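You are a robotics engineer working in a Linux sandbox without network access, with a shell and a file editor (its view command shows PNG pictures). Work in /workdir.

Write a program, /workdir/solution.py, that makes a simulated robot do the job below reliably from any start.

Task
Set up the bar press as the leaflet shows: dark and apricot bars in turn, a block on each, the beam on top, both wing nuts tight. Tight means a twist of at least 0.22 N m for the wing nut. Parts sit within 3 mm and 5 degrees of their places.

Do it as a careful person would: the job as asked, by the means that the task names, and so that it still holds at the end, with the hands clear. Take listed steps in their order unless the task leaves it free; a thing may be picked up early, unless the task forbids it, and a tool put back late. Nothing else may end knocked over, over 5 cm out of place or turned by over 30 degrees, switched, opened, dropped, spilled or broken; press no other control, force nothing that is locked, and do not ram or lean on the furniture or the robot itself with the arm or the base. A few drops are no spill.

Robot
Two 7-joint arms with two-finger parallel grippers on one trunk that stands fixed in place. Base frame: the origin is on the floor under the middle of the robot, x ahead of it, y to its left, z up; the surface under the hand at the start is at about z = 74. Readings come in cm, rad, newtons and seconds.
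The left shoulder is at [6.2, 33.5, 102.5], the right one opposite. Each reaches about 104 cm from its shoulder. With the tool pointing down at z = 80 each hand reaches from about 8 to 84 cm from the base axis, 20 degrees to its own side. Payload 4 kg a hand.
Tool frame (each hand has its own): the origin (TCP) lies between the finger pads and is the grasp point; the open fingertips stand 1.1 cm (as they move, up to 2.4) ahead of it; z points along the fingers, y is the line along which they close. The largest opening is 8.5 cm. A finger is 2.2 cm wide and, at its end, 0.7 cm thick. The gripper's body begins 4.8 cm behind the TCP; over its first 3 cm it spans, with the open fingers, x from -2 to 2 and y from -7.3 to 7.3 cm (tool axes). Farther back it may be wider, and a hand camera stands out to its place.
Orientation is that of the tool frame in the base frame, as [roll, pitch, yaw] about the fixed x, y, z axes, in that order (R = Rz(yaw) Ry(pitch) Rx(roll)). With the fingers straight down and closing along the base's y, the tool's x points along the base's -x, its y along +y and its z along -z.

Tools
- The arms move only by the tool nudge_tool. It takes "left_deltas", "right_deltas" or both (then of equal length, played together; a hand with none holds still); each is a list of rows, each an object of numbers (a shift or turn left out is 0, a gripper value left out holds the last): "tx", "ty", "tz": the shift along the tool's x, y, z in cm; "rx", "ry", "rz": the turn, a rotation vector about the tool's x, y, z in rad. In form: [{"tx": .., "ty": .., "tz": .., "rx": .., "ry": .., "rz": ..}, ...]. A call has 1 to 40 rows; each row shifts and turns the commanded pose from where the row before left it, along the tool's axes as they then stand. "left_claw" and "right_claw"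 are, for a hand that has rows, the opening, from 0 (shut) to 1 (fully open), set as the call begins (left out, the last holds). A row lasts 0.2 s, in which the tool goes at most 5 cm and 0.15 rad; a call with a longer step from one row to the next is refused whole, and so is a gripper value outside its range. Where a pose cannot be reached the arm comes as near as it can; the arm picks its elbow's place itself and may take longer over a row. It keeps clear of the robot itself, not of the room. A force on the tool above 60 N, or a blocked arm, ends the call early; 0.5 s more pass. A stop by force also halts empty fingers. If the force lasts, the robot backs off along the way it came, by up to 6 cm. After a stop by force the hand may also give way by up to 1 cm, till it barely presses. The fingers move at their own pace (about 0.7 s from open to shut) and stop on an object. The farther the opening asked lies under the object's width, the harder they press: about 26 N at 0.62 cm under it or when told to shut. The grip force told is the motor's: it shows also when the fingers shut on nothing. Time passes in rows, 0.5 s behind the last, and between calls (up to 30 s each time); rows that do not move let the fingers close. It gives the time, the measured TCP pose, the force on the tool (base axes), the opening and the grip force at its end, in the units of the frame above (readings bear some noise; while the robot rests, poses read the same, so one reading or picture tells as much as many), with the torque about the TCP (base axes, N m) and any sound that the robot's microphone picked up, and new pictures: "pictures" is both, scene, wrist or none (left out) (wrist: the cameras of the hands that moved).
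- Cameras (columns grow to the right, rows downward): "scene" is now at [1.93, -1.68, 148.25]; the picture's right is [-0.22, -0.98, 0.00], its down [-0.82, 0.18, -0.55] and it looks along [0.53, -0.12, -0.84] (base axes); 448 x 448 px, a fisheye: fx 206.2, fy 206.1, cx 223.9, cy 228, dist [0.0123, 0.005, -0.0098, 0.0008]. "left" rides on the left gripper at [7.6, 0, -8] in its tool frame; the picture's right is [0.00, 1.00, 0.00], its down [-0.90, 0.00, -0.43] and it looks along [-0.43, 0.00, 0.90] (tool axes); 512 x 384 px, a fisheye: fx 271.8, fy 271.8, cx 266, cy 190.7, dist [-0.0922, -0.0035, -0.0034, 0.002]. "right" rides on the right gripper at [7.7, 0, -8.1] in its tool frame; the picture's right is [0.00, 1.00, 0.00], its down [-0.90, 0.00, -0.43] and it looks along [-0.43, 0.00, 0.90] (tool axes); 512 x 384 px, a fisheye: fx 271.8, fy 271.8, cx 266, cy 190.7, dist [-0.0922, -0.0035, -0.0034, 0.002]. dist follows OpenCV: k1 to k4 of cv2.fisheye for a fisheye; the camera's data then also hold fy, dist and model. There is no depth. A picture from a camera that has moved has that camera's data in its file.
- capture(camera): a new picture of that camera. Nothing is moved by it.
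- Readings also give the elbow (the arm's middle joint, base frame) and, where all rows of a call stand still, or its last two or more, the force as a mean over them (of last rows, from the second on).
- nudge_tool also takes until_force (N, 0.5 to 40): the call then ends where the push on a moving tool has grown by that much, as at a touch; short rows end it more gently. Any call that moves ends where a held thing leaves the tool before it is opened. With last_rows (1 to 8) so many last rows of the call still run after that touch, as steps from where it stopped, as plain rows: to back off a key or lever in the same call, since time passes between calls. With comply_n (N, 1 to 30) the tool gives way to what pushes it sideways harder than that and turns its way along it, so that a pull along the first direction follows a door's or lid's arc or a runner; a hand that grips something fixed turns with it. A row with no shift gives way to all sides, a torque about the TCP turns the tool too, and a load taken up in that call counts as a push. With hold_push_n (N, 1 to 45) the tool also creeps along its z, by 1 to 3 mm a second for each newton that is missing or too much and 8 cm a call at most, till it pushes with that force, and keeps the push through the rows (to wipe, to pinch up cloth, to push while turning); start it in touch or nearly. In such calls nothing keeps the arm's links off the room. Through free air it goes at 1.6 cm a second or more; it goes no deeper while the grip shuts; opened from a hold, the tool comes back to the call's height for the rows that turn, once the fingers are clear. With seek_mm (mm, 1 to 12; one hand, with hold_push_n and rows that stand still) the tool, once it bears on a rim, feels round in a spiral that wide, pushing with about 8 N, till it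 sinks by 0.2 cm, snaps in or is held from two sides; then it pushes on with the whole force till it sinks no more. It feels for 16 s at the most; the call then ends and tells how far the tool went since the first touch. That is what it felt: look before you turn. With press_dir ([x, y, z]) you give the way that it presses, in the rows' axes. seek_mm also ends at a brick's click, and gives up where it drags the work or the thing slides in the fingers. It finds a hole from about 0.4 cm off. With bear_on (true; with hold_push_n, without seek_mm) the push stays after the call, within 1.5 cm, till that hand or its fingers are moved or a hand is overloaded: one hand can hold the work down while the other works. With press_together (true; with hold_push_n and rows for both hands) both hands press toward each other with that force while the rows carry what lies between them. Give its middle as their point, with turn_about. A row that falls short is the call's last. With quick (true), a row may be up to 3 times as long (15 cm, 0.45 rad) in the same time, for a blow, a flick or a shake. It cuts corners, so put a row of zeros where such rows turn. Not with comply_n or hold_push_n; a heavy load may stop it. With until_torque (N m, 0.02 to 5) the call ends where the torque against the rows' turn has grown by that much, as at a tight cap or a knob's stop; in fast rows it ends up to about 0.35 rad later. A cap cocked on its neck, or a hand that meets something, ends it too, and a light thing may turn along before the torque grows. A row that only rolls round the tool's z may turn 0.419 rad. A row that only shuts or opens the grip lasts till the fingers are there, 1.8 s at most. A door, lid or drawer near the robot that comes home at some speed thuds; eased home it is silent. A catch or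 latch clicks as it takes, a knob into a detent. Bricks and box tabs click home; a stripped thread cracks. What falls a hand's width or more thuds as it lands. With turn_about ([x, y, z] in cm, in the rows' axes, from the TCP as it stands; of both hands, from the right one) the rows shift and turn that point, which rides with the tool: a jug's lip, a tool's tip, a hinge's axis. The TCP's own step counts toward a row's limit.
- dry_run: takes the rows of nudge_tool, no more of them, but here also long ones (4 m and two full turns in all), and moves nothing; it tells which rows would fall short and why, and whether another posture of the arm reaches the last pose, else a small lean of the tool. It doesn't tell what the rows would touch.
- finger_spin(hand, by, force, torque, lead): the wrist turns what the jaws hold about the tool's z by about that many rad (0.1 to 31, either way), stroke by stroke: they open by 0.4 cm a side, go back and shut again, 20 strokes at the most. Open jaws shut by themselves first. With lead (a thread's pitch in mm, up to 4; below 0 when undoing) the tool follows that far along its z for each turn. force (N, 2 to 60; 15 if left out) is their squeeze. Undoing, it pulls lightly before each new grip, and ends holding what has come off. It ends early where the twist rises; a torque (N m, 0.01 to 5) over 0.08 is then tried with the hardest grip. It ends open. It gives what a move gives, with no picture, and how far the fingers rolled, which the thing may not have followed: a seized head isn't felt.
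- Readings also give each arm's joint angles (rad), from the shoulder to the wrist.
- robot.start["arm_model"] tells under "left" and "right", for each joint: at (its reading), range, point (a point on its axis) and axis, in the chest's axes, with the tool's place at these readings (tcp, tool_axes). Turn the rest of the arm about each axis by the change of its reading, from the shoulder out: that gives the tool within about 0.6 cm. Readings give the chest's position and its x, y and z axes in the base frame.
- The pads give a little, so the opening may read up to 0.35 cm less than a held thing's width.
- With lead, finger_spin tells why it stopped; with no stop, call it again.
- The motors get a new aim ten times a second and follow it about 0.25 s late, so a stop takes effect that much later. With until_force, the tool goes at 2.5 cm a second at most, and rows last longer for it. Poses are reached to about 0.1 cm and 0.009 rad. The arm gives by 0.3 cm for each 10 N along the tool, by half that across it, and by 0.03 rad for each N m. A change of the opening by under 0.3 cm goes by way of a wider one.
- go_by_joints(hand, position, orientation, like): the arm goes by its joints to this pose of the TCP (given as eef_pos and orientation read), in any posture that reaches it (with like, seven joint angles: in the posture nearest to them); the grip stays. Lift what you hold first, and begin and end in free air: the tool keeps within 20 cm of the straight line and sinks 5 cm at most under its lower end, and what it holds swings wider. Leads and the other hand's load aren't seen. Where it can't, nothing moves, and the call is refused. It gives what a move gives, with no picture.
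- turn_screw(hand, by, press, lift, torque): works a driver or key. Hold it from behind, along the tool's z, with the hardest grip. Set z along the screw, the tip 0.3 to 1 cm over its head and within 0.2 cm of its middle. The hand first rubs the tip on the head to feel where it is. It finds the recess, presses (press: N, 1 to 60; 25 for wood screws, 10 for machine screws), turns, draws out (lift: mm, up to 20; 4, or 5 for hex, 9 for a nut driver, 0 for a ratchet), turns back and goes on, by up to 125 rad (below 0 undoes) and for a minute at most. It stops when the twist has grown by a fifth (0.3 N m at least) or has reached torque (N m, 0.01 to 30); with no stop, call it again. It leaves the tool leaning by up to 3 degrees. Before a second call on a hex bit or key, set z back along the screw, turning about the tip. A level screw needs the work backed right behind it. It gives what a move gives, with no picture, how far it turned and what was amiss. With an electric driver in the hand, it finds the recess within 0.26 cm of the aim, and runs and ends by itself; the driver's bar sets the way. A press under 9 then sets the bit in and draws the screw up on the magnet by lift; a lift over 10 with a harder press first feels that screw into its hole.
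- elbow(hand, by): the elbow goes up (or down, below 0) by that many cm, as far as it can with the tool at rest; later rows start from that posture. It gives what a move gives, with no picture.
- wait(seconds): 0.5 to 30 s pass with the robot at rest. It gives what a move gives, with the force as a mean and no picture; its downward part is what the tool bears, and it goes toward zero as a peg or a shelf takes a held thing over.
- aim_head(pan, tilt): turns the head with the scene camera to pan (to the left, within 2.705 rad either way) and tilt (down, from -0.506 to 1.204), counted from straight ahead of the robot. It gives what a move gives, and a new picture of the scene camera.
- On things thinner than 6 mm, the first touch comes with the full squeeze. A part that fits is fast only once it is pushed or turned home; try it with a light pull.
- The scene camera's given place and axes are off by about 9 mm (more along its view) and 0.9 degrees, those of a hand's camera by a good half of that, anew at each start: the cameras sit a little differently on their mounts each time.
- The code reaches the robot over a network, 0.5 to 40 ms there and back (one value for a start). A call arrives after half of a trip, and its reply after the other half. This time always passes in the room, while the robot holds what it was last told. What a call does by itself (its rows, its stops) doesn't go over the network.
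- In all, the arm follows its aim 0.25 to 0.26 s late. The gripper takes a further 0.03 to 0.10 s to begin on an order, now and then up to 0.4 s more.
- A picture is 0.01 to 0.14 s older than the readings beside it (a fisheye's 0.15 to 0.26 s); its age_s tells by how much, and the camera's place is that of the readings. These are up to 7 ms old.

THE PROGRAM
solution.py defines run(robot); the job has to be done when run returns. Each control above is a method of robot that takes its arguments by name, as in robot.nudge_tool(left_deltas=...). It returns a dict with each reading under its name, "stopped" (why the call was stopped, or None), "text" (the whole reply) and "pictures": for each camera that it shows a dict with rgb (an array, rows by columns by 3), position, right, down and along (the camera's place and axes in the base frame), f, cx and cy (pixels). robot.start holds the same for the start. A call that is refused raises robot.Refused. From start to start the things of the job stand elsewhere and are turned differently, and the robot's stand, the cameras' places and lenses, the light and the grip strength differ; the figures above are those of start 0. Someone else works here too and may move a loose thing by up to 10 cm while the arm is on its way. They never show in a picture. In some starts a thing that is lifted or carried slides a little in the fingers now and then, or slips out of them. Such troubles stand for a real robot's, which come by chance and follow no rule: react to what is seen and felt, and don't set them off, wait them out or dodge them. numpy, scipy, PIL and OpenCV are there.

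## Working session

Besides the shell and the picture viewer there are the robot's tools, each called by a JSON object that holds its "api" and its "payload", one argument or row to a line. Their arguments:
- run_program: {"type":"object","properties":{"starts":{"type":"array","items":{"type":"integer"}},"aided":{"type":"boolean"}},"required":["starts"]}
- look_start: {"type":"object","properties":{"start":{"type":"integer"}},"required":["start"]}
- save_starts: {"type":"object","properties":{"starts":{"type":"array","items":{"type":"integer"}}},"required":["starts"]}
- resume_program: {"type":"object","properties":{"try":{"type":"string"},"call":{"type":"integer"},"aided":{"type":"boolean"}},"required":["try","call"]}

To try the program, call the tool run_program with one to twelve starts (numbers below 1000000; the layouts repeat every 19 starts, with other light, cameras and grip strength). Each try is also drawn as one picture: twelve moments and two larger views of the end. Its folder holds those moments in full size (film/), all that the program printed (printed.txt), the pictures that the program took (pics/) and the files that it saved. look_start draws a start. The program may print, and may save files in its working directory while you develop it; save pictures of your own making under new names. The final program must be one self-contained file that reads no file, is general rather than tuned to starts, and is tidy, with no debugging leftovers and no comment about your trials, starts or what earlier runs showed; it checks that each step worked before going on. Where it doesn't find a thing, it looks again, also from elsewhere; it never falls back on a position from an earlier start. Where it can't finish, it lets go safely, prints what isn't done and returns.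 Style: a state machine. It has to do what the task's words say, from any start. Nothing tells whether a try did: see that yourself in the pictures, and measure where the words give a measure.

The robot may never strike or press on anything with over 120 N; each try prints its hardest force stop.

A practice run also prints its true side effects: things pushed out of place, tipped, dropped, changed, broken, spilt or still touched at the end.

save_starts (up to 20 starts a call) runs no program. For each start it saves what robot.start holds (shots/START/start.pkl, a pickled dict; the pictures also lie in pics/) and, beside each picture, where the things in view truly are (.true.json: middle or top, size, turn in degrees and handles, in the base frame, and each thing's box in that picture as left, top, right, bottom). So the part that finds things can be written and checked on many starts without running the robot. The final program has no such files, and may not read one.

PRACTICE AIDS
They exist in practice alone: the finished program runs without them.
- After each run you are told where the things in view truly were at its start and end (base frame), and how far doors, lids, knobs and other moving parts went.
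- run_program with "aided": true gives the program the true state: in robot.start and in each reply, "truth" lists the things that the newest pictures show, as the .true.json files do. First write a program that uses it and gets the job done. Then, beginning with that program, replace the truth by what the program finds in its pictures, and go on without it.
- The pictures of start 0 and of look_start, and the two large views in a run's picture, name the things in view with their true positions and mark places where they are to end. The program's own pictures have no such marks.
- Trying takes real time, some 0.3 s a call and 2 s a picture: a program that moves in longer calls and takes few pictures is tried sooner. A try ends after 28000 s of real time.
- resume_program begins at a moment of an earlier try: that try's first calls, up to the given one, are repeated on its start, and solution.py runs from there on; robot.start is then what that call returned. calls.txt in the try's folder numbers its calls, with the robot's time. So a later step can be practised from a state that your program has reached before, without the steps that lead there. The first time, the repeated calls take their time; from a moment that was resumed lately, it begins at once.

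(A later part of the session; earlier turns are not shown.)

```bash
cd /workdir; cat src/h_job.py
```

```text
# ---------------------------------------------------------------- the job

SURVEY = {"left": [(36, 36), (64, 36), (64, 10), (36, 10)], "right": [(36, -16), (64, -16), (64, -44), (36, -44)]}
STOCK = {"wall": 2, "plate": 5, "beam": 1, "apricot bar": 2, "block": 4, "dark bar": 2, "nut": 2}
THREAD_PITCH = 0.125
TIGHT_TWIST = 0.34
MOST_SETBACKS = 8


class Job(Cell):
    """Each state is a method that gives the next one."""

    def __init__(self, robot):
        super().__init__(robot)
        self.views, self.base, self.places = [], None, places()
        self.place = self.part = self.transfer = None
        self.setbacks = 0

    def step(self, state):
        try:
            return state()
        except Setback as setback:
            log("SETBACK", state.__name__, setback)
            print(f"Setback: {setback}.")
            self.setbacks += 1
            return self.recover if self.setbacks <= MOST_SETBACKS else None

    # ------------------------------------------------------------ looking about

    def sweep(self, back=0.0):
        for hand in HANDS:
            self.go(hand, [self.raised(hand, self.arms.pose(hand), FREE_AIR_Z + 7)])
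        views = []
        for spots in zip(*SURVEY.values()):
            poses = {hand: view_pose(np.array([x - back, y, MAT_Z]), 36, 0, 0.09 + back / 30)
                     for hand, (x, y) in zip(HANDS, spots)}
            if views:
                self.arms.move({hand: [pose] for hand, pose in poses.items()}, **claw("left", FULL_OPENING), **claw("right", FULL_OPENING))
            else:
                for hand, pose in poses.items():
                    self.arms.take_posture(hand, pose)
            views += self.arms.look(*HANDS)
        self.busy = set(HANDS)
        return views

    def survey(self):
        self.views = self.sweep(4 * (self.setbacks % 3))
        found = find("base", self.views, WORK_AREA, self.things, 1)
        if not found:
            raise Setback("the base is not to be seen")
        self.base, = found
        self.things.append(self.base)
        self.base.pose = shift(*self.base.pose[:2, 3], MAT_Z + BASE_HEIGHT) @ turn(z=heading(self.base.pose) % np.pi)
        views = best_views(self.views, self.base, [], 12)
        fit(self.base, views, (20, 14, 10, 6), FIXED_HEIGHT, colour=golden, calibrate=HANDS)
        fit(self.base, views, (4, 3, 2), FIXED_HEIGHT, calibrate=HANDS)
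        self.things += find("leaflet", self.views, np.round(self.base.pose[:2, 3])[:, None] + ((6, 40), (-42, 42)), self.things, 1)
        return self.calibrate

    def calibrate(self):
        for hand in reversed(HANDS):
            self.views += self.look_round(self.base.pose[:3, 3], 27, [hand])
        views = best_views(self.views, self.base, [], 12)
        fit(self.base, views, (20, 14, 10, 6), colour=golden, calibrate=HANDS)
        fit(self.base, views, (4, 3), calibrate=HANDS)
        self.base.pose[2, 3] = MAT_Z + BASE_HEIGHT
        match = fit(self.base, views, (4, 3, 2, 2), ALL_FREE * (1, 1, 0, 1, 1, 1), calibrate=HANDS, axes=self.base.pose)
        log("calibrated", match, self.base.pose[:3, 3], heading(self.base.pose))
        return self.take_stock

    def take_stock(self):
        for name in ("mat", "tray"):
            self.things += find(name, self.views, WORK_AREA, self.things, 1)
        self.area = np.round(self.named("mat")[0].pose[:2, 3])[:, None] + ((-20, 42), (-64, 48))
        for name, count in STOCK.items():
            found = find(name, self.views, self.area, self.things, count)
            self.things += found
            if name == "plate":
                self.things += [Thing("rack", RACK, t.pose @ shift(z=t.shape.high[2])) for t in self.named("wall", "plate")]
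            log(name, [thing.middle.round(1).tolist() for thing in found])
        return self.choose

    def search(self):
        """Looks for a missing part round the spot where it was last, and then all over the table."""
        name, found = self.place.name, []
        if self.part:
            self.views = self.look_round(self.part.middle, 28)
            found = find(name, self.views, around(self.part.middle, 18), self.things, 1)
        if not found:
            self.views = self.sweep(4 * ((1 + self.setbacks) % 3))
            found = find(name, self.views, self.area, self.things, STOCK[name] - len(self.named(name)))
        log("search", name, [(thing.middle, thing.pose[2, 2]) for thing in found])
        self.part = None
        if not found:
            raise Setback(f"no {name} is to be seen")
        self.things += found
        return self.choose

    # ------------------------------------------------------------ fetching a part

    def loose(self, name):
        return [thing for thing in self.named(name) if all(place.part is not thing for place in self.places)]

    def plan_fitting(self, part, giver=None):
        seat = self.base.pose @ self.place.seat
        goals = same_poses(part.shape, seat)
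        if part.shape is NUT:  # a far stud is reached with the hand leaning a little
            leans = [turn(*lean * unit(np.cross(seat[:3, 3] - arm.shoulder, (0, 0, 1))))
                     for arm in self.arms.kinematics.values() for lean in (0, 0.04, 0.07, 0.1)]
            goals = [shift(*seat[:3, 3]) @ lean @ turn(z=yaw) for lean in leans for yaw in np.arange(0, 2 * np.pi, np.pi / 3)]
        return self.plan(part, goals, FITTING_GRIPS[part.shape], giver, self.place.entry + 1, self.place.drop)

    def plan_setting_down(self, part, attitudes):
        """A transfer to a clear spot from which the part can be fitted, in the first of the attitudes that can be had."""
        self.things.remove(part)
        handy = (pose for pose in itertools.islice(self.free_poses(part), 90) if self.plan_fitting(replace(part, pose=pose)))
        spots = list(itertools.islice(handy, 18))
        self.things.append(part)
        plans = (self.plan(part, [goal for spot in spots for flip in (np.eye(4), HALF_TURN)
                                  for goal in same_poses(part.shape, spot @ flip @ on_level(part.shape, attitude))],
                           FITTING_GRIPS[part.shape] + OTHER_GRIPS[part.shape]) for attitude in attitudes if spots)
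        return next(filter(None, plans), None)

    def plan_taking(self, part):
        """The best way to go on with a part: fit it, stand it up, hand it over, or at least bring it to a handier spot."""
        nearly_upright = [turn(x=tilt) for tilt in (0, 0.3, -0.3, 0.45, -0.45)]
        lying = turn(z=-heading(part.pose)) @ shift(*-part.pose[:3, 3]) @ part.pose
        for then, plan in ((self.align, lambda: self.plan_fitting(part)),
                           (self.set_down, lambda: self.plan_setting_down(part, nearly_upright)),
                           (self.hand_over, lambda: self.plan_handing_over(part)),
                           (self.set_down, lambda: self.plan_setting_down(part, [lying]))):
            transfer = plan()
            if transfer:
                return replace(transfer, then=then)
        raise Setback(f"there is no way to take the {part.name}")

    def hand_over(self):
        pass

    def plan_handing_over(self, part):
        """A transfer to the other hand, which can then fit the part."""
        holds = (hold for hold in self.holds(part, OTHER_GRIPS[part.shape] + FITTING_GRIPS[part.shape]) if self.has_room(part, hold[1]))
        plans = []
        for hand, grip, cost in itertools.islice(holds, 150):
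            if plans and cost > min(plan.cost for plan in plans) - 3.0:
                break
            for tool in (offering(hand, roll, lean) for roll in np.arange(0, 2 * np.pi, np.pi / 4) for lean in (0.8, 1.2)):
                offered = replace(part, pose=tool @ inverse(grip.pose))
                onward = self.is_free(hand, tool) and self.plan_fitting(offered, Thing(hand, grip.hand(0.5), tool))
                if onward:
                    plans.append(Transfer(part, hand, grip, offered.pose, cost + self.strain(hand, tool) + onward.cost))
        return min(plans, key=lambda plan: plan.cost, default=None)

    def choose(self):
        place = next((place for place in self.places if place.part is None), None)
        if place is None:
            return self.finish
        if place is not self.place:
            self.place, self.part, self.setbacks = place, None, 0
        parts = self.loose(place.name)
        if self.part in parts:
            parts = [self.part]
        if not parts:
            return self.search
        plans = [plan for plan in map(self.plan_fitting, parts) if plan]
        self.transfer = min(plans, key=lambda plan: plan.cost, default=None)
        self.part = self.transfer.thing if plans else parts[0]
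        return self.inspect

    def inspect(self):
        """Looks at the part from both sides, since it may have been moved, and plans how to take it."""
        target = self.part.middle
        hand = min(HANDS, key=lambda hand: np.linalg.norm(target - self.arms.kinematics[hand].shoulder))
        yaw = 0.0
        if self.transfer:
            hand, tool = self.transfer.hand, self.transfer.grip.on(self.part)
            yaw = wrap(heading(tool) - self.arms.kinematics[hand].bearing(tool))
        poses = ((each, self.vantage(each, target, 17 + 1.3 * self.part.shape.high[0], yaw * np.array([1, 0.5, 0]), (0.26, 0.55, 0.8), side))
                 for each in (hand, other_hand(hand)) for side in (-8, 8, 0))
        self.views = [self.look_from(*pair) for pair in itertools.islice((pair for pair in poses if pair[1] is not None), 2)]
        self.things.remove(self.part)
        DEBUG.clear()
        guesses = [replace(self.part)] + find(self.part.name, self.views, around(target, self.part.shape.high[0] + 5), self.things, 1)
        matches = [refine(guess, self.views, self.things, FIXED_HEIGHT) for guess in guesses]
        log("inspect", self.part.name, hand, np.array(matches), [(d[2], d[3].max()) for d in DEBUG[:2]])
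        if max(matches) < max(0.4, KINDS[self.part.name].least_match):
            return self.search
        self.part = guesses[np.argmax(np.array(matches) + 0.03 * np.arange(len(matches)))]
        self.things.append(self.part)
        if self.part.shape is WALL:
            turn_slots_right(self.part, self.views)
            refine(self.part, self.views, self.things, FIXED_HEIGHT)
        log("  moved by", self.part.middle - target, "tilt", np.degrees(np.arccos(self.part.pose[2, 2].clip(-1, 1))))
        self.transfer = self.plan_taking(self.part)
        self.fitting = self.transfer.then == self.align
        return self.pick

    def pick(self):
        hand, grip, part = self.transfer.hand, self.transfer.grip, self.part
        self.travel(hand, grip.on(part) @ shift(z=-3.5), grip.opening(0.45 if part.shape is PLATE else 0.7))
        view, = self.arms.look(hand)
        seen, others = replace(part), neighbours(part, self.things, 12)
        match = fit(seen, [view], (8, 4, 2), FIXED_HEIGHT, others)
        log("  hover", hand, self.fitting, self.transfer.cost, grip.width, match, seen.middle - part.middle, np.degrees(np.arccos(-view.tool[2, 2])))
        if match < 0.3 or np.linalg.norm(seen.middle - part.middle) > 0.4:
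            raise Setback(f"the {part.name} has been moved")
        fit(part, self.views + [view], (4, 2, 2), FIXED_HEIGHT, others)
        tool = grip.on(part)
        if part.shape is NUT or grip.width > 7:
            self.arms.settle(hand, tool @ shift(z=-2.2), np.zeros(3))
        else:
            self.arms.move({hand: [tool @ shift(z=-2.2)]}, speed=0.5, until_force=6)
        self.feel(hand, ((tool - self.arms.pose(hand))[:3, 3] @ tool[:3, 2]) * tool[:3, 2], 6)
        log("  at grip", (inverse(tool) @ self.arms.pose(hand))[:3, 3], self.arms.force(hand))
        if gap(tool, self.arms.pose(hand))[0] > 0.5:
            raise Setback(f"the fingers met something above the {part.name}")
        self.arms.set_opening(hand, 0)
        log("  closed", (inverse(tool) @ self.arms.pose(hand))[:3, 3], self.arms.force(hand), self.arms.opening(hand), self.arms.reading[f"{hand}_gripper_force"])
        if not self.has_grip():
            raise Setback(f"the {part.name} is not between the fingers")
        slip = inverse(self.arms.pose(hand)) @ tool
        self.things.remove(part)
        self.loads[hand] = Thing(part.name, part.shape, shift(slip[0, 3], 0, slip[2, 3]) @ inverse(grip.pose))
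        if self.feel(hand, (0, 0, 3.5), 12, 0.5):
            log("  lift stopped", self.arms.reading["stopped"])
        return self.transfer.then

    def has_grip(self):
        width = self.transfer.grip.width
        return -min(0.45, 0.6 * width) < self.arms.opening(self.transfer.hand) - width < 0.25

    def check_load(self):
        if not self.has_grip():
            raise Setback(f"the {self.part.name} has slipped out of the fingers")

    def carry(self, goal, last):
        """Takes the load to a pose, with care over the last cm of the way down."""
        hand = self.transfer.hand
        self.check_load()
        self.travel(hand, shift(z=last) @ goal)
        self.check_load()
        touched = self.feel(hand, (0, 0, -last), 4, 0.5)
        self.check_load()
        return not touched

    def let_go(self, pose):
        """Opens the fingers and draws them back; the part is then known to be at the pose."""
        hand = self.transfer.hand
        self.arms.set_opening(hand, self.transfer.grip.opening(0.3 if self.fitting else 0.7))
        self.part = replace(self.loads.pop(hand), pose=pose)
        self.things.append(self.part)
        self.go(hand, [self.arms.pose(hand) @ shift(z=-3)], speed=1.5)

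    def set_down(self):
        hand, goal = self.transfer.hand, self.transfer.goal
        self.carry(shift(z=-0.3) @ goal @ inverse(self.loads[hand].pose), 3)
        log("  set down", (self.held(hand).pose - goal)[:3, 3], goal[:3, 3], goal[2, 2])
        self.let_go(goal)
        return self.choose

    # ------------------------------------------------------------ fitting a part

    def held(self, hand):
        return replace(self.loads[hand], pose=self.arms.pose(hand) @ self.loads[hand].pose)

    def seat(self):
        """The place in the base's frame. Plates, bars and blocks go by the walls, which have some play."""
        if self.place.name in ("wall", "beam", "nut"):
            return self.place.seat
        walls = [(inverse(self.base.pose) @ place.part.pose - place.seat)[:3, 3] for place in self.places[:2]]
        x, y, _ = np.mean(walls, axis=0)
        return shift(x, y) @ self.place.seat @ turn(z=(walls[1][0] - walls[0][0]) / (2 * GROOVE_Y))

    def tool_at(self, height, offset=np.eye(4)):
        """The tool's pose with its load that far above the seat, and offset in the base's axes."""
        load, seat = self.loads[self.transfer.hand], self.seat()
        middle = shift(*seat[:3, 3])
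        seats = same_poses(load.shape, self.base.pose @ shift(z=height) @ middle @ offset @ inverse(middle) @ seat)
        if load.shape is NUT:
            seats = [shift(*(seats[0] - self.transfer.goal)[:3, 3]) @ self.transfer.goal]
        return min(seats, key=lambda seat: gap(seat, self.transfer.goal)[1]) @ inverse(load.pose)

    def height(self):
        """How far the load is above its seat."""
        return self.arms.pose(self.transfer.hand)[2, 3] - self.tool_at(0)[2, 3]

    def move_base(self, pose):
        for place in self.places:
            if place.part:
                place.part.pose = pose @ inverse(self.base.pose) @ place.part.pose
        self.base.pose = pose

    def measure(self):
        """Fits the load, the base and its walls to a picture taken just above the place."""
        hand = self.transfer.hand
        view, = self.arms.look(hand)
        self.check_load()
        held, base = self.held(hand), replace(self.base)
        before = held.pose
        match = fit(held, [view], (6, 3, 2), np.array([0.01, 0.03, 0.01, 0, 0.001, 0.004]), axes=view.tool)
        self.loads[hand].pose = inverse(view.tool) @ held.pose
        log("  load", match, (inverse(view.tool) @ held.pose @ inverse(before) @ view.tool)[:3, 3] * 10, rotation_vector(inverse(view.tool) @ held.pose @ inverse(before) @ view.tool) * 1000)
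        parts = [place.part for place in self.places if place.part]
        match = fit(base, [view], (6, 3, 2), FIXED_HEIGHT * 0.03, parts + [held])
        step = inverse(self.base.pose) @ base.pose
        log("  base", match, step[:3, 3] * 10, heading(step) * 1000)
        if match < 0.45:
            raise Setback("the base is not where it was")
        self.move_base(base.pose)
        for place in self.places[:2]:
            if place.part:
                place.part.pose = self.base.pose @ place.seat
                match = fit(place.part, [view], (4, 2, 2), FIXED_HEIGHT * 0.05, [p for p in parts if p is not place.part] + [held, self.base])
                step = inverse(self.base.pose @ place.seat) @ place.part.pose
                log("  wall", match, step[:3, 3] * 10, heading(step) * 1000)

    def align(self):
        if not self.carry(self.tool_at(self.place.entry + self.place.dip + 0.7, self.place.slant), 2):
            raise Setback(f"the {self.part.name} met the press too early")
        return self.start_nut if self.place.name == "nut" else self.insert

    def state(self, tag):
        hand = self.transfer.hand
        seat, axes = self.tool_at(0), self.base.pose[:3, :3]
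        step = self.arms.pose(hand) @ inverse(seat)
        held = self.held(hand).pose; want = seat @ self.loads[hand].pose
        log("  " + tag, (held[:3, 3] - want[:3, 3]) @ axes * 10, (rotation_vector(step) @ axes * 1000).round(), self.arms.force(hand) @ axes, self.arms.torque(hand) @ axes, bool(self.arms.reading["stopped"]), self.arms.opening(hand))

    def insert(self):
        hand, place = self.transfer.hand, self.place
        for count, (x, y) in enumerate(place.probes):
            if count % 3 == 0:
                self.measure()
            aim = self.tool_at(place.entry + 0.3 + place.dip, shift(x, y) @ place.slant)
            tip = apply(inverse(self.tool_at(0)) @ self.base.pose, self.seat()[:3, 3] + (8.8 * (place.dip > 0), 0, 0))
            free = self.arms.settle(hand, aim, tip)
            self.state(f"settled {x, y}")
            if free:
                self.feel(hand, (0, 0, -0.8), 2.5, 0.15)
            self.state("entered")
            self.check_load()
            if self.height() < place.entry + place.dip - 0.3:
                break
            if self.height() > place.entry + place.dip + 0.25:
                raise Setback(f"the {place.name} met the press too early")
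            self.arms.nudge({hand: self.arms.steps(hand, (0, 0, 0.5), 0.5)})
        else:
            raise Setback(f"the {place.name} does not go in")
        if place.name == "wall":
            self.feel(hand, 0.7 * self.base.pose[:3, 0], 2.5, 0.1)
            self.state("slid")
            foot = apply(inverse(self.tool_at(0)) @ self.base.pose, self.seat()[:3, 3])
            level = shift(*apply(self.arms.pose(hand), foot) - apply(self.tool_at(0), foot) - 0.03 * self.base.pose[:3, 0] - (0, 0, 0.35)) @ self.tool_at(0)
            self.arms.move({hand: [level]}, speed=0.3, until_force=4)
            self.state("level")
        release = self.transfer.goal[2, 3] - (self.base.pose @ place.seat)[2, 3] if place.drop else -0.3
        self.feel(hand, (0, 0, release - self.height()), 5, 0.2)
        self.state("seated")
        if place.name == "wall":
            self.feel(hand, 0.25 * (self.base.pose @ place.seat)[:3, 1], 2.0, 0.1)
            self.state("outward")
        self.let_go(self.base.pose @ self.seat())
        return self.press_home

    def press_home(self):
        """Presses on the part with shut fingers, and so feels whether it is at the right height."""
        hand, part = self.transfer.hand, self.part
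        self.arms.set_opening(hand, 0)
        tips = np.array([(x, 0, fingertip_reach(0)) for x in (-1.1, 1.1)])
        top = apply(part.pose, (0, 0, part.shape.high[2]))[2]

        def standing():
            return apply(self.arms.pose(hand), tips)[:, 2].min() - top

        touched = self.feel(hand, (0, 0, -standing() - 0.5), 5, 0.3)
        height = standing()
        log("  pressed", touched, height)
        self.go(hand, [shift(z=3) @ self.arms.pose(hand)], speed=1.5)
        if abs(height) > 0.25:
            raise Setback(f"the {part.name} is not seated")
        self.place.part = part
        return self.choose

    # ------------------------------------------------------------ the nuts

    def start_nut(self):
        hand, arms = self.transfer.hand, self.arms
        arms.roll(hand, -2.5 - arms.rolled(hand))
        self.transfer.goal = self.held(hand).pose
        self.measure()
        arms.settle(hand, self.tool_at(self.place.entry + 0.4), self.loads[hand].pose[:3, 3])
        self.state("settled")
        touched = self.feel(hand, (0, 0, -0.9), 2.5, 0.15)
        self.state("touched")
        self.check_load()
        if not touched or self.height() > self.place.entry + 0.25:
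            raise Setback("the nut does not sit on the stud")
        arms.roll(hand, 4.1, 0.25, hold_push_n=3)
        self.transfer.goal = self.held(hand).pose
        self.state("turned")
        if not self.feel(hand, (0, 0, 0.4), 3, 0.1):
            raise Setback("the nut's thread has not caught")
        self.state("pulled")
        return self.tighten

    def tighten(self):
        """Half a turn a stroke, following the thread, until the twist stays up."""
        hand, arms = self.transfer.hand, self.arms
        height, turned = self.height(), np.pi
        self.part = self.held(hand)
        del self.loads[hand]
        for _ in range(30):
            sink = np.clip(height, 0, THREAD_PITCH * turned / (2 * np.pi))
            height -= sink
            arms.set_opening(hand, 5.4)
            back = np.pi if arms.rolled(hand) > 0 else 0
            arms.nudge({hand: [{"tz": sink, "rz": 0.0}] + [{"rz": -back / 8}] * 8})
            arms.set_opening(hand, 0)
            if not self.has_grip():
                raise Setback("the nut is not between the fingers")
            before = arms.pose(hand)
            stopped = arms.roll(hand, np.pi, 0.4 if height > 0.25 else 0.12, until_torque=0.25)
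            turned = abs(rotation_vector(inverse(before) @ arms.pose(hand))[2])
            log("  stroke", height, turned, bool(stopped), arms.opening(hand), arms.force(hand), arms.torque(hand), arms.joints(hand))
            for _ in range(10 if stopped or self.twist() > 0.12 else 0):
                arms.nudge({hand: [{"rz": 0.05}] + [{}] * 3})
                log("    twist", self.twist(), arms.opening(hand), arms.force(hand))
                if self.twist() > TIGHT_TWIST:
                    arms.set_opening(hand, 5.4)
                    arms.look(hand)
                    self.go(hand, [arms.pose(hand) @ shift(z=-4)], speed=1.5)
                    self.place.part = replace(self.part, pose=self.base.pose @ self.place.seat)
                    self.things.append(self.place.part)
                    return self.choose
        raise Setback("the nut does not get tight")

    def twist(self):
        """The torque with which the nut resists."""
        hand = self.transfer.hand
        return -self.arms.torque(hand) @ self.arms.pose(hand)[:3, 2]

    # ------------------------------------------------------------ setbacks and the end

    def recover(self):
        """Backs away, and goes on from what the hand still holds."""
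        if not self.transfer:
            return self.choose if self.base else self.survey
        hand = self.transfer.hand
        if hand in self.loads and not self.has_grip():
            self.part = self.held(hand)
            del self.loads[hand]
            log("lost at", self.part.middle, self.arms.reading["stopped"])
            self.go(hand, [shift(z=3) @ self.arms.pose(hand)], speed=1.5)
            return self.search
        if hand not in self.loads and self.arms.opening(hand) > 0.1:
            self.arms.set_opening(hand, self.arms.opening(hand) + 0.6)
        self.go(hand, [shift(z=3) @ self.arms.pose(hand)], speed=1.5)
        return self.examine if hand in self.loads else self.choose

    def examine(self):
        """Sees anew, with the free hand, where the base stands and how the load sits in the fingers."""
        hand, other = self.transfer.hand, other_hand(self.transfer.hand)
        side = 1 if hand == "left" else -1
        self.travel(hand, tool_pose((40, 5 * side, 100), 0))
        views, held = self.arms.look(hand), self.held(hand)
        for yaw in (1.2, 1.8):
            self.go(other, [view_pose(held.middle, 26, side * yaw, 1.0)], **claw(other, FULL_OPENING))
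            views += self.arms.look(other)
        self.go(other, [PARKS[other]])
        self.check_load()
        tool, fingers, best = self.arms.pose(hand), [self.arms.body(hand)], (0, held)
        for x, z, pitch in itertools.product((0, -0.6, 0.6), (0, 0.6), (0, -0.15, 0.15)):
            guess = replace(held, pose=tool @ shift(x, 0, z) @ turn(y=pitch) @ self.loads[hand].pose)
            match = fit(guess, views, (9, 6, 4, 2, 2), np.array([1, 0.03, 1, 0.005, 0.2, 0.01]), fingers, axes=tool)
            best = max(best, (match, guess), key=lambda pair: pair[0])
        step = inverse(tool) @ best[1].pose @ inverse(self.loads[hand].pose)
        log("examined", best[0], step[:3, 3], rotation_vector(step))
        self.loads[hand].pose = inverse(tool) @ best[1].pose
        views = self.look_round(self.base.pose[:3, 3], 27, [other])
        parts = [place.part for place in self.places if place.part]
        base = replace(self.base)
        match = refine(base, views, parts, FIXED_HEIGHT)
        log("  base", match, (base.pose - self.base.pose)[:3, 3])
        if match < 0.6:
            base, = find("base", views, around(self.base.middle, 26), self.named("mat"), 1) or [base]
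        self.move_base(min(same_poses(BASE, base.pose), key=lambda pose: gap(pose, self.base.pose)[1]))
        return self.align if self.fitting else self.set_down

    def finish(self):
        for hand in HANDS:
            self.park(hand)
```

```bash
cd /workdir; cat devrun.py ex6.py ex9.py dev.py t10.py; cat t6.py t7.py
```

```text
import pickle, os, time, traceback
np.set_printoptions(precision=2, suppress=True, linewidth=200)
LOG = open('log.txt', 'w')
JOB = []
def log(*a):
    print(f"[{JOB[0].arms.reading['clock']:.0f}s #{JOB[0].arms.robot.calls}]", *[round(float(x), 3) if isinstance(x, (float, np.floating)) else x for x in a], file=LOG, flush=True)
class Counted:
    def __init__(self, robot): self.r, self.calls, self.start, self.Refused, self.truths = robot, 0, robot.start, robot.Refused, []
    def __getattr__(self, name):
        def call(**k):
            self.calls += 1
            reply = getattr(self.r, name)(**k)
            if name == 'capture':
                A = JOB[0].arms; h = k['camera']; self.truths.append(reply.get('truth'))
                pickle.dump((reply['pictures'][h], h, A.pose(h), A.opening(h)), open(f'view{self.calls:04d}.pkl', 'wb'))
            return reply
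        return call
SHAPES = dict(BASE=BASE, WALL=WALL, PLATE=PLATE, BAR=BAR, BLOCK=BLOCK, BEAM=BEAM, NUT=NUT, MAT=MAT, TRAY=TRAY, LEAFLET=LEAFLET, RACK=RACK, TABLE=TABLE.shape, SB=SHOULDER_BAR.shape)
def dump(job):
    nm = {id(v): k for k, v in SHAPES.items()}
    idx = lambda t: next((i for i, x in enumerate(job.things) if x is t), None)
    pickle.dump(job.arms.mounts, open('mounts.pkl', 'wb'))
    pickle.dump(dict(things=[(t.name, nm[id(t.shape)], t.pose) for t in job.things], mounts=dict(job.arms.mounts), parts=[idx(p.part) for p in job.places],
                     area=job.area, busy=job.busy, start={k: v for k, v in job.arms.reading.items() if k != 'pictures'}, calls=job.arms.robot.calls),
                open(f'state{job.arms.robot.calls:04d}.pkl', 'wb'))
def restore(robot, path):
    d = pickle.load(open(path, 'rb'))
    c = Counted(robot); c.start = {**d['start'], **robot.start, 'pictures': pickle.load(open('/workdir/shots/0/start.pkl', 'rb'))['pictures']}; c.calls = d['calls']
    job = Job(c); JOB.append(job)
    job.things = [Thing(n, SHAPES[s], p) for n, s, p in d['things']]
    job.arms.mounts.update(d['mounts']); job.area = d['area']; job.busy = d['busy']; job.base, = job.named('base')
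    for p, i in zip(job.places, d['parts']): p.part = None if i is None else job.things[i]
    return job
def begin(robot):
    if robot.start['clock'] > 1:
        job = restore(robot, open('/workdir/resume.txt').read().strip()); return job, job.choose
    job = Job(Counted(robot)); JOB.append(job); return job, job.survey
def run(robot):
    job, state = begin(robot)
    while state:
        if state == job.choose:
            dump(job)
            if sum(p.part is not None for p in job.places) >= int(open('/workdir/upto.txt').read()): break
        try:
            state = job.step(state)
        except Exception:
            log(traceback.format_exc()); print(traceback.format_exc()[-300:]); break
    log("END", sum(p.part is not None for p in job.places)); print("placed", sum(p.part is not None for p in job.places))
import random
SCEN = {2: (0, "0l 1m 2l 3l 4m 5m 16m 17l 15m 11m 7m"), 5: (1, "1a 2m 3l 4l 5m 15l 12m 16m"), 13: (2, "2a 5a 6h 3h 16a 17a"), 15: (4, "4a 5h 6a 11h 15a"),
        17: (7, "7h 10h 12h 16h 15h"), 18: (11, "11a 14h 13h 15h 16a 17h"), 6: (0, "0h 1h 2h 7h 11h"), 16: (0, "")}
def meet(job):
    A = job.arms
    for hand, ta, wa, tb, wb in pickle.load(open('/workdir/v/meet.pkl', 'rb')):
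        other = other_hand(hand)
        job.busy = set(HANDS); job.travel(hand, ta, wa)
        log('A', gap(A.pose(hand), ta), A.joints(hand))
        job.go(other, [tb @ shift(z=-12)], **claw(other, wb + 1))
        log('B', gap(A.pose(other), tb @ shift(z=-12)), A.joints(other))
        for k in (8, 2, 1, 1):
            st = A.nudge({other: [{'tz': 1.0}] * k}, until_force=5)
            log('  ', (inverse(tb) @ A.pose(other))[:3, 3], gap(A.pose(hand), ta), st, A.reading['text'][:300] if gap(A.pose(other), tb)[0] > 0.3 and k == 1 else '')
        A.look(*HANDS); A.robot.capture(camera='scene') if 0 else None
        A.nudge({hand: [{'tz': -2}] * 4}); job.go(hand, [PARKS[hand]])
def run(robot):
    job, state = begin(robot); A = job.arms
    s = int(os.getcwd().split('start')[-1]); n, todo = SCEN[s]; rnd = random.Random(s)
    if s == 16: return meet(job)
    while not (state == job.choose and sum(p.part is not None for p in job.places) >= n):
        state = job.step(state)
    for item in todo.split():
        try:
            job.place = job.places[int(item[:-1])]; job.part = None
            plans = [p for p in map(job.plan_fitting, job.loose(job.place.name)) if p]
            job.transfer = min(plans, key=lambda p: p.cost); job.part = job.transfer.thing
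            if job.inspect() != job.pick: continue
            job.pick(); hand = job.transfer.hand; wide = claw(hand, job.transfer.grip.width + 0.5)
            goal = job.tool_at(job.place.entry + job.place.dip + 0.7, job.place.slant)
            if item[-1] == 'l':
                A.move({hand: [shift(rnd.uniform(-1, 1), rnd.uniform(-1, 1), rnd.uniform(1, 3)) @ A.pose(hand)]}, speed=1.0)
                A.nudge({hand: A.steps(hand, (0, -1, 2), 0.8)}, **wide)
            elif item[-1] == 'm':
                route = job.route(hand, shift(z=2) @ goal); job.go(hand, route[:1])
                P = A.leg(hand, A.pose(hand), route[1], 4.5); k = int(len(P) * rnd.uniform(0.2, 0.6))
                job.go(hand, [P[k]]); A.move({hand: [P[min(k + 3, len(P) - 1)]]}, **wide)
            else:
                off = shift(rnd.uniform(-1, 1), rnd.uniform(-1, 1), 2) if item[-1] == 'h' else shift(z=0.5)
                job.travel(hand, off @ goal); A.set_opening(hand, job.transfer.grip.width + 0.5)
            lost = job.held(hand); del job.loads[hand]; A.wait(); A.move({hand: [shift(z=3) @ A.pose(hand)]}, speed=1.5)
            first = A.robot.calls
            target = np.array([*lost.middle[:2], 78]); views = job.look_round(target, 24, sides=SIX_SIDES)
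            dump(job)
            pickle.dump(dict(name=lost.name, pose=lost.pose, first=first, last=A.robot.calls, truth=A.robot.truths[-len(views):], item=item), open(f'drop{A.robot.calls:04d}.pkl', 'wb'))
            log('DROP', item, lost.name, lost.middle, len(views))
        except Exception:
            log(item, traceback.format_exc()); job.loads.clear()
            A.set_opening(job.transfer.hand, 6); A.move({job.transfer.hand: [shift(z=5) @ A.pose(job.transfer.hand)]})
import pickle,glob,json,time
for f in sorted(glob.glob('/workdir/src/*.py')): exec(compile(open(f).read(),f,'exec'))
from PIL import Image
np.set_printoptions(precision=2,suppress=True,linewidth=160)
def load(path):
    L=pickle.load(open(path,'rb')); m={v[1]:inverse(v[2])@camera_pose(v[0]) for v in L[::-1]}
    return [View(*v,m) for v in L],m
def truth(s):
    seen={}
    for c in ('scene','left','right'):
        for t in json.load(open(f'/workdir/shots/{s%19}/pics/000_{c}.true.json'))['things']: seen[(t['name'],tuple(t['centre']))]=t
    return list(seen.values())
def u8(a): return np.clip(a,0,255).astype(np.uint8)
def save(ims,out='/workdir/v/a.png',cols=3):
    ims=[u8(i if i.ndim==3 else np.dstack([i]*3)) for i in ims]
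    h=max(i.shape[0] for i in ims);w=max(i.shape[1] for i in ims);rows=-(-len(ims)//cols)
    S=np.zeros((rows*h,cols*w,3),np.uint8)
    for k,i in enumerate(ims): S[k//cols*h:k//cols*h+i.shape[0],k%cols*w:k%cols*w+i.shape[1]]=i
    Image.fromarray(S).save(out)
def overlay(v,things,s=2,at=None,half=(60,80)):
    im=u8(cv2.resize(v.rgb,None,fx=s,fy=s,interpolation=cv2.INTER_CUBIC)).copy()
    for t in things:
        P=apply(t.pose,t.shape.points); P=P[v.sees(P,things)]
        for u in v.project(P): cv2.circle(im,tuple(int(a) for a in np.round((u*s+(s-1)/2)*4)),3,(0,255,0),-1,cv2.LINE_AA,2)
    if at is not None:
        u=np.clip(v.project(np.array(at,float)),0,511);u=(u*s).astype(int);b=200*s;im=cv2.copyMakeBorder(im,b,b,b,b,0)
        im=im[u[1]+b-half[0]*s:u[1]+b+half[0]*s,u[0]+b-half[1]*s:u[0]+b+half[1]*s]
    return im
def data(s):
    V,m=load(sorted(glob.glob(f'/workdir/runs/00[89]_start{s}/views.pkl'))[-1])
    import os
    if os.path.exists(f'/workdir/v/mounts{s}.pkl'): m.update(pickle.load(open(f'/workdir/v/mounts{s}.pkl','rb'))[0])
    return V
LAY=[s for s in range(19) if s!=1]
def things_of(s):
    sh={k:v.shape for k,v in KINDS.items()}; sh['rack']=RACK; sh['table']=TABLE.shape; sh['shoulder bar']=SHOULDER_BAR.shape
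    return [Thing(n,sh[n],p) for n,p in pickle.load(open(f'/workdir/v/things{s}.pkl','rb'))]
def run_views(d):
    m=pickle.load(open(f'{d}/mounts.pkl','rb')) if glob.glob(f'{d}/mounts.pkl') else {h:np.eye(4) for h in HANDS}
    return {int(f[-8:-4]):View(*pickle.load(open(f,'rb')),m) for f in sorted(glob.glob(f'{d}/view*.pkl'))}
def facing(v,c,half=3.2,res=55,normal=None,up=(0,0,1)):
    """picture rectified on a plane through c; red ticks every cm"""
    n=unit(v.camera[:3,3]-c) if normal is None else unit(np.array(normal,float)); r=unit(np.cross(up,n)); u=np.cross(n,r)
    t=np.arange(-half,half,1/res); G=c+t[None,:,None]*r-t[:,None,None]*u
    px=v.project(G).astype(np.float32); im=u8(cv2.remap(v.rgb,px[...,0],px[...,1],cv2.INTER_CUBIC)).copy()
    for k in np.arange(-int(half),int(half)+.1,.5):
        i=int(round((k+half)*res)); L=4+6*(k%1==0)+8*(k==0)
        if 0<=i<len(t): im[:L,i]=im[i,:L]=im[-L:,i]=im[i,-L:]=(255,0,0)
    return im
SHAPES = dict(BASE=BASE, WALL=WALL, PLATE=PLATE, BAR=BAR, BLOCK=BLOCK, BEAM=BEAM, NUT=NUT, MAT=MAT, TRAY=TRAY, LEAFLET=LEAFLET, RACK=RACK, TABLE=TABLE.shape, SB=SHOULDER_BAR.shape)
def state_things(d,n=None):
    f=sorted(glob.glob(f'{d}/state*.pkl')); f=f[-1] if n is None else f'{d}/state{n:04d}.pkl'
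    return [Thing(a,SHAPES[s],p) for a,s,p in pickle.load(open(f,'rb'))['things']]
def job_of(d,n=None):
    f=sorted(glob.glob(f'{d}/state*.pkl')); f=f[-1] if n is None else f'{d}/state{n:04d}.pkl'
    D=pickle.load(open(f,'rb'))
    class R: start={**D['start'],'pictures':pickle.load(open('/workdir/shots/0/start.pkl','rb'))['pictures']}
    job=Job(R); job.arms.mounts.update(D['mounts']); job.things=[Thing(a,SHAPES[s],p) for a,s,p in D['things']]; job.base,=job.named('base'); job.area=D['area']
    for p,i in zip(job.places,D['parts']): p.part=None if i is None else job.things[i]
    return job
def log(*a): print(*a)
def drops(pat='runs/029_start*'):
    out=[]
    for f in sorted(glob.glob(pat+'/drop*.pkl')):
        d=f.rsplit('/',1)[0]; D=pickle.load(open(f,'rb')); m=pickle.load(open(f'{d}/mounts.pkl','rb'))
        D['views']=lambda d=d,D=D,m=m:[View(*pickle.load(open(g,'rb')),m) for g in sorted(glob.glob(f'{d}/view*.pkl')) if D['first']<int(g[-8:-4])<=D['last']]
        D['things']=lambda d=d,D=D:state_things(d,D['last']); D['id']=d.split('start')[1]+':'+D['item']; out.append(D)
    return out
def label(im,t): im=u8(im).copy(); cv2.putText(im,t,(4,14),0,0.5,(255,0,0),1); return im
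exec(open('/workdir/dev.py').read())
import sys,os
TN={'wall':'side wall','plate':'cross plate','block':'press block','beam':'press beam','nut':'wing nut'}
ims=[];extra={}
for D in drops():
    s=D['id'].split(':')[0]
    if s not in sys.argv[2:]: continue
    V=D['views'](); T=D['things']()+extra.get(s,[]); c=D['pose'][:3,3]*(1,1,0)+(0,0,78); t0=time.time()
    G=locate(D['name'],V,c,T); t1=time.time()
    tr={tuple(t['centre']):t for x in D['truth'] for t in x if t['name']==TN.get(D['name'],D['name'])}
    tr=[t for t in tr.values() if not any(np.linalg.norm(k.middle-t['centre'])<0.5 for k in T if k.name==D['name'])]
    res=[]
    for g,m0 in zip(G,DEBUG[-1]):
        o=neighbours(g,T,10); m=fit(g,V,(4,3,2,2),ALL_FREE,o)
        res.append((m,m0,clearance(g.shape,g.pose,T),min([np.linalg.norm(g.middle-t['centre']) for t in tr],default=9),g))
    print(D['id'],D['name'],f'{t1-t0:.0f}+{time.time()-t1:.0f}s',[(t['centre'],t['tilt']) for t in tr])
    print('    ',' '.join(f'[{m:.2f} {m0:.2f} c{c_:.1f} e{e:.1f}]' for m,m0,c_,e,g in res[:8]),flush=True)
    g=max(res,key=lambda r:r[0]+0.3*r[1]+0.5*min(0,r[2]+0.2))[-1]; extra.setdefault(s,[]).append(g)
    ims+=[label(overlay(V[k],[g],2,at=g.middle,half=(60,75)),D['id']) for k in (1,4)]
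save(ims,f'/workdir/v/{sys.argv[1]}.png',cols=6)
exec(open('/workdir/dev.py').read())
import sys
def log(*a): pass
def job_for(s):
    class R: start=pickle.load(open(f'shots/{s}/start.pkl','rb'))
    job=Job(R); job.things=things_of(s); job.base,=job.named('base'); return job
deg=lambda c:round(np.degrees(np.arccos(np.clip(c,-1,1))))
if __name__=='__main__':
  for s in map(int,sys.argv[1:]):
    job=job_for(s); out=[]; t0=time.time()
    for place in job.places:
        job.place=place; parts=job.loose(place.name)
        plans=[p for p in map(job.plan_fitting,parts) if p]
        if plans:
            p=min(plans,key=lambda p:p.cost); part=p.thing
            if p.cost>0.8: out.append(f'{place.name[0]}:{p.hand[0]}{p.cost:.1f}')
        elif parts:
            part=parts[0]; t1=time.time(); p=job.plan_taking(part)
            out.append(f'[{place.name} {part.middle[:2].round()} {deg(part.pose[2,2])} {time.time()-t1:.0f}s -> '+(f'{p.then.__name__} {p.hand} w{p.grip.width} {p.goal[:2,3].round()} tilt{deg(abs(p.goal[2,2]))} leans {deg(-(part.pose@p.grip.pose)[2,2])},{deg(-(p.goal@p.grip.pose)[2,2])} c{p.cost:.1f}]' if p else 'NONE]'))
        else: out.append('missing'); part=Thing(place.name,KINDS[place.name].shape,np.eye(4)); job.things.append(part)
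        part.pose=job.base.pose@place.seat; place.part=part
    print(s,round(time.time()-t0),' '.join(out),flush=True)
exec(open('/workdir/t6.py').read().split("if __name__")[0])
def show(job,part):
    t=time.time(); p=job.plan_handing_over(part)
    if not p: print(part.name,'NONE',time.time()-t); return
    tool=p.goal@p.grip.pose; g=Thing(p.hand,p.grip.hand(0.5),tool); q=job.plan_fitting(replace(part,pose=p.goal),g)
    tb=p.goal@q.grip.pose
    print(part.name,f'{time.time()-t:.0f}s',p.hand,p.grip.width,'A',p.grip.pose[:3,3],p.grip.pose[:3,2],'B',q.grip.pose[:3,3],q.grip.pose[:3,2],'cost %.1f'%p.cost,'gap %.1f'%clearance(q.grip.hand(.45),tb,[g]),tb[:3,2])
    return p.hand,tool,p.grip.width,tb,q.grip.width
out=[]
job=job_for(13)
for k,shape in ((0,WALL),(2,PLATE),(5,PLATE),(11,BLOCK),(15,BEAM)):
    job.place=job.places[k]; part=Thing(job.place.name,shape,shift(40,-3,MAT_Z)@turn(z=0.3)@on_level(shape,turn(x=np.pi/2)))
    old=job.things; job.things=[t for t in old if t.name in ('table','mat','base','leaflet','shoulder bar')]+[part]; out.append(show(job,part)); job.things=old
for s in (10,12):
    job=job_for(s); job.place=job.places[17]; part=min(job.named('nut'),key=lambda t:abs(t.pose[2,2])); out.append(show(job,part))
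job=job_for(9); job.place=job.places[11]; part=min(job.named('block'),key=lambda t:t.pose[2,2]); out.append(show(job,part))
job=job_for(8); job.place=job.places[15]; part=job.named('beam')[0]; out.append(show(job,part))
pickle.dump([o for o in out if o],open('v/meet.pkl','wb'))
```

View /workdir/start0/pics/000_scene.png

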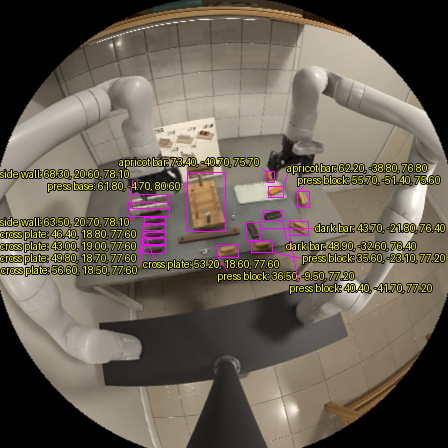

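```bash
cd /workdir; ls runs | tail -30; ls runs/028_start11 | head -20; cat runs/028_start11/log.txt | cut -c1-200 | tail -40; ls -la v/a.png v/b.png
```

```text
015_start3
016_start3
017_start3
018_start3
019_start3
020_start3
021_start3
022_start3
023_start3
024_start3
025_start3
026_start13
026_start16
026_start6
027_start13
027_start16
028_start11
028_start13
028_start15
028_start17
028_start2
028_start5
029_start13
029_start15
029_start16
029_start17
029_start18
029_start2
029_start5
029_start6
calls.txt
film
film.png
log.txt
mounts.pkl
pics
printed.txt
solution.py
state0039.pkl
state0056.pkl
view0006.pkl
view0007.pkl
view0010.pkl
view0011.pkl
view0014.pkl
view0015.pkl
view0018.pkl
view0019.pkl
view0023.pkl
view0026.pkl
[172s #73]   load 0.781 [0.02 0.15 0.  ] [0.   0.05 0.55]
[172s #73]   base 1.0 [ 0.21  0.07 -0.  ] -0.411
[173s #74]   settled (0, 0) [-3.13 -1.97 20.  ] [-4. 46. -2.] [0.19 0.4  0.9 ] [ 0.04 -0.04  0.04] True 0.98
[173s #74]   entered [-3.13 -1.97 20.  ] [-4. 46. -2.] [0.19 0.4  0.9 ] [ 0.04 -0.04  0.04] True 0.98
[173s #74] SETBACK insert the wall met the press too early
[189s #85] examined 0.959 [-0.16  0.   -0.16] [-0.   -0.02  0.  ]
[212s #95]   base 0.764 [ 0.01 -0.    0.  ]
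[223s #100]   load 0.557 [ 0.01 -0.14  0.02] [ 0.    0.03 -2.3 ]
[223s #100]   base 1.0 [ 0.2   0.01 -0.  ] -0.047
[224s #101]   settled (0, 0) [-3.63  0.8  21.48] [ 1. 56.  1.] [0.18 0.8  0.6 ] [ 0.02 -0.14  0.02] True 0.98
[224s #101]   entered [-3.63  0.8  21.48] [ 1. 56.  1.] [0.18 0.8  0.6 ] [ 0.02 -0.14  0.02] True 0.98
[224s #101] SETBACK insert the wall met the press too early
[240s #112] examined 0.871 [ 0.39 -0.   -0.15] [ 0.   -0.01 -0.  ]
[263s #122]   base 0.783 [ 0.   -0.03  0.  ]
[273s #125] SETBACK align the wall met the press too early
[278s #127] elbow [ 1.3   0.44  0.91  1.61 -0.36  1.27 -0.33]
[280s #128] elbow [ 0.98  0.36  0.42  1.6  -0.16  1.22 -0.53]
[290s #137] examined 1.0 [ 0.24 -0.    0.25] [-0.   -0.02  0.  ]
[313s #147]   base 0.789 [-0.02  0.    0.  ]
[324s #152]   load 0.434 [-0.02  0.08  0.01] [ 0.   -0.08 -0.96]
[324s #152]   base 0.992 [ 0.29 -0.18 -0.  ] 0.965
[326s #153]   settled (0, 0) [-2.49  0.11 20.72] [ 0. 48. -6.] [ 0.52 -0.99 -0.4 ] [-0.02 -0.08 -0.02] True 0.98
[326s #153]   entered [-2.49  0.11 20.72] [ 0. 48. -6.] [ 0.52 -0.99 -0.4 ] [-0.02 -0.08 -0.02] True 0.98
[326s #153] SETBACK insert the wall met the press too early
[331s #155] elbow [ 1.17  0.4   0.7   1.59 -0.28  1.24 -0.41]
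[332s #156] elbow [ 1.05  0.38  0.53  1.59 -0.2   1.23 -0.49]
[343s #165] examined 0.897 [ 0.6  -0.   -0.32] [-0.    0.03  0.  ]
[366s #175]   base 0.783 [-0.03 -0.04  0.  ]
[376s #178] SETBACK align the wall met the press too early
[381s #180] elbow [ 1.24  0.43  0.83  1.6  -0.33  1.26 -0.36]
[382s #181] elbow [ 1.18  0.4   0.72  1.59 -0.28  1.25 -0.4 ]
[393s #190] examined 0.936 [-0.75 -0.    0.16] [ 0.   -0.07  0.  ]
[416s #200]   base 0.777 [0.02 0.01 0.  ]
[427s #203] SETBACK align the wall met the press too early
[432s #205] elbow [ 1.37  0.49  1.04  1.59 -0.43  1.32 -0.27]
[434s #206] elbow [ 0.94  0.36  0.36  1.58 -0.13  1.23 -0.56]
[445s #215] examined 1.0 [ 0.72  0.   -0.45] [-0.    0.07  0.  ]
[467s #225]   base 0.79 [-0.   -0.01  0.  ]
[478s #228] SETBACK align the wall met the press too early
[478s #228] END 0
-rw-r--r-- 1 agent agent 2473602 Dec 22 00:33 v/a.png
-rw-r--r-- 1 agent agent 2016297 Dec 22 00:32 v/b.png
```

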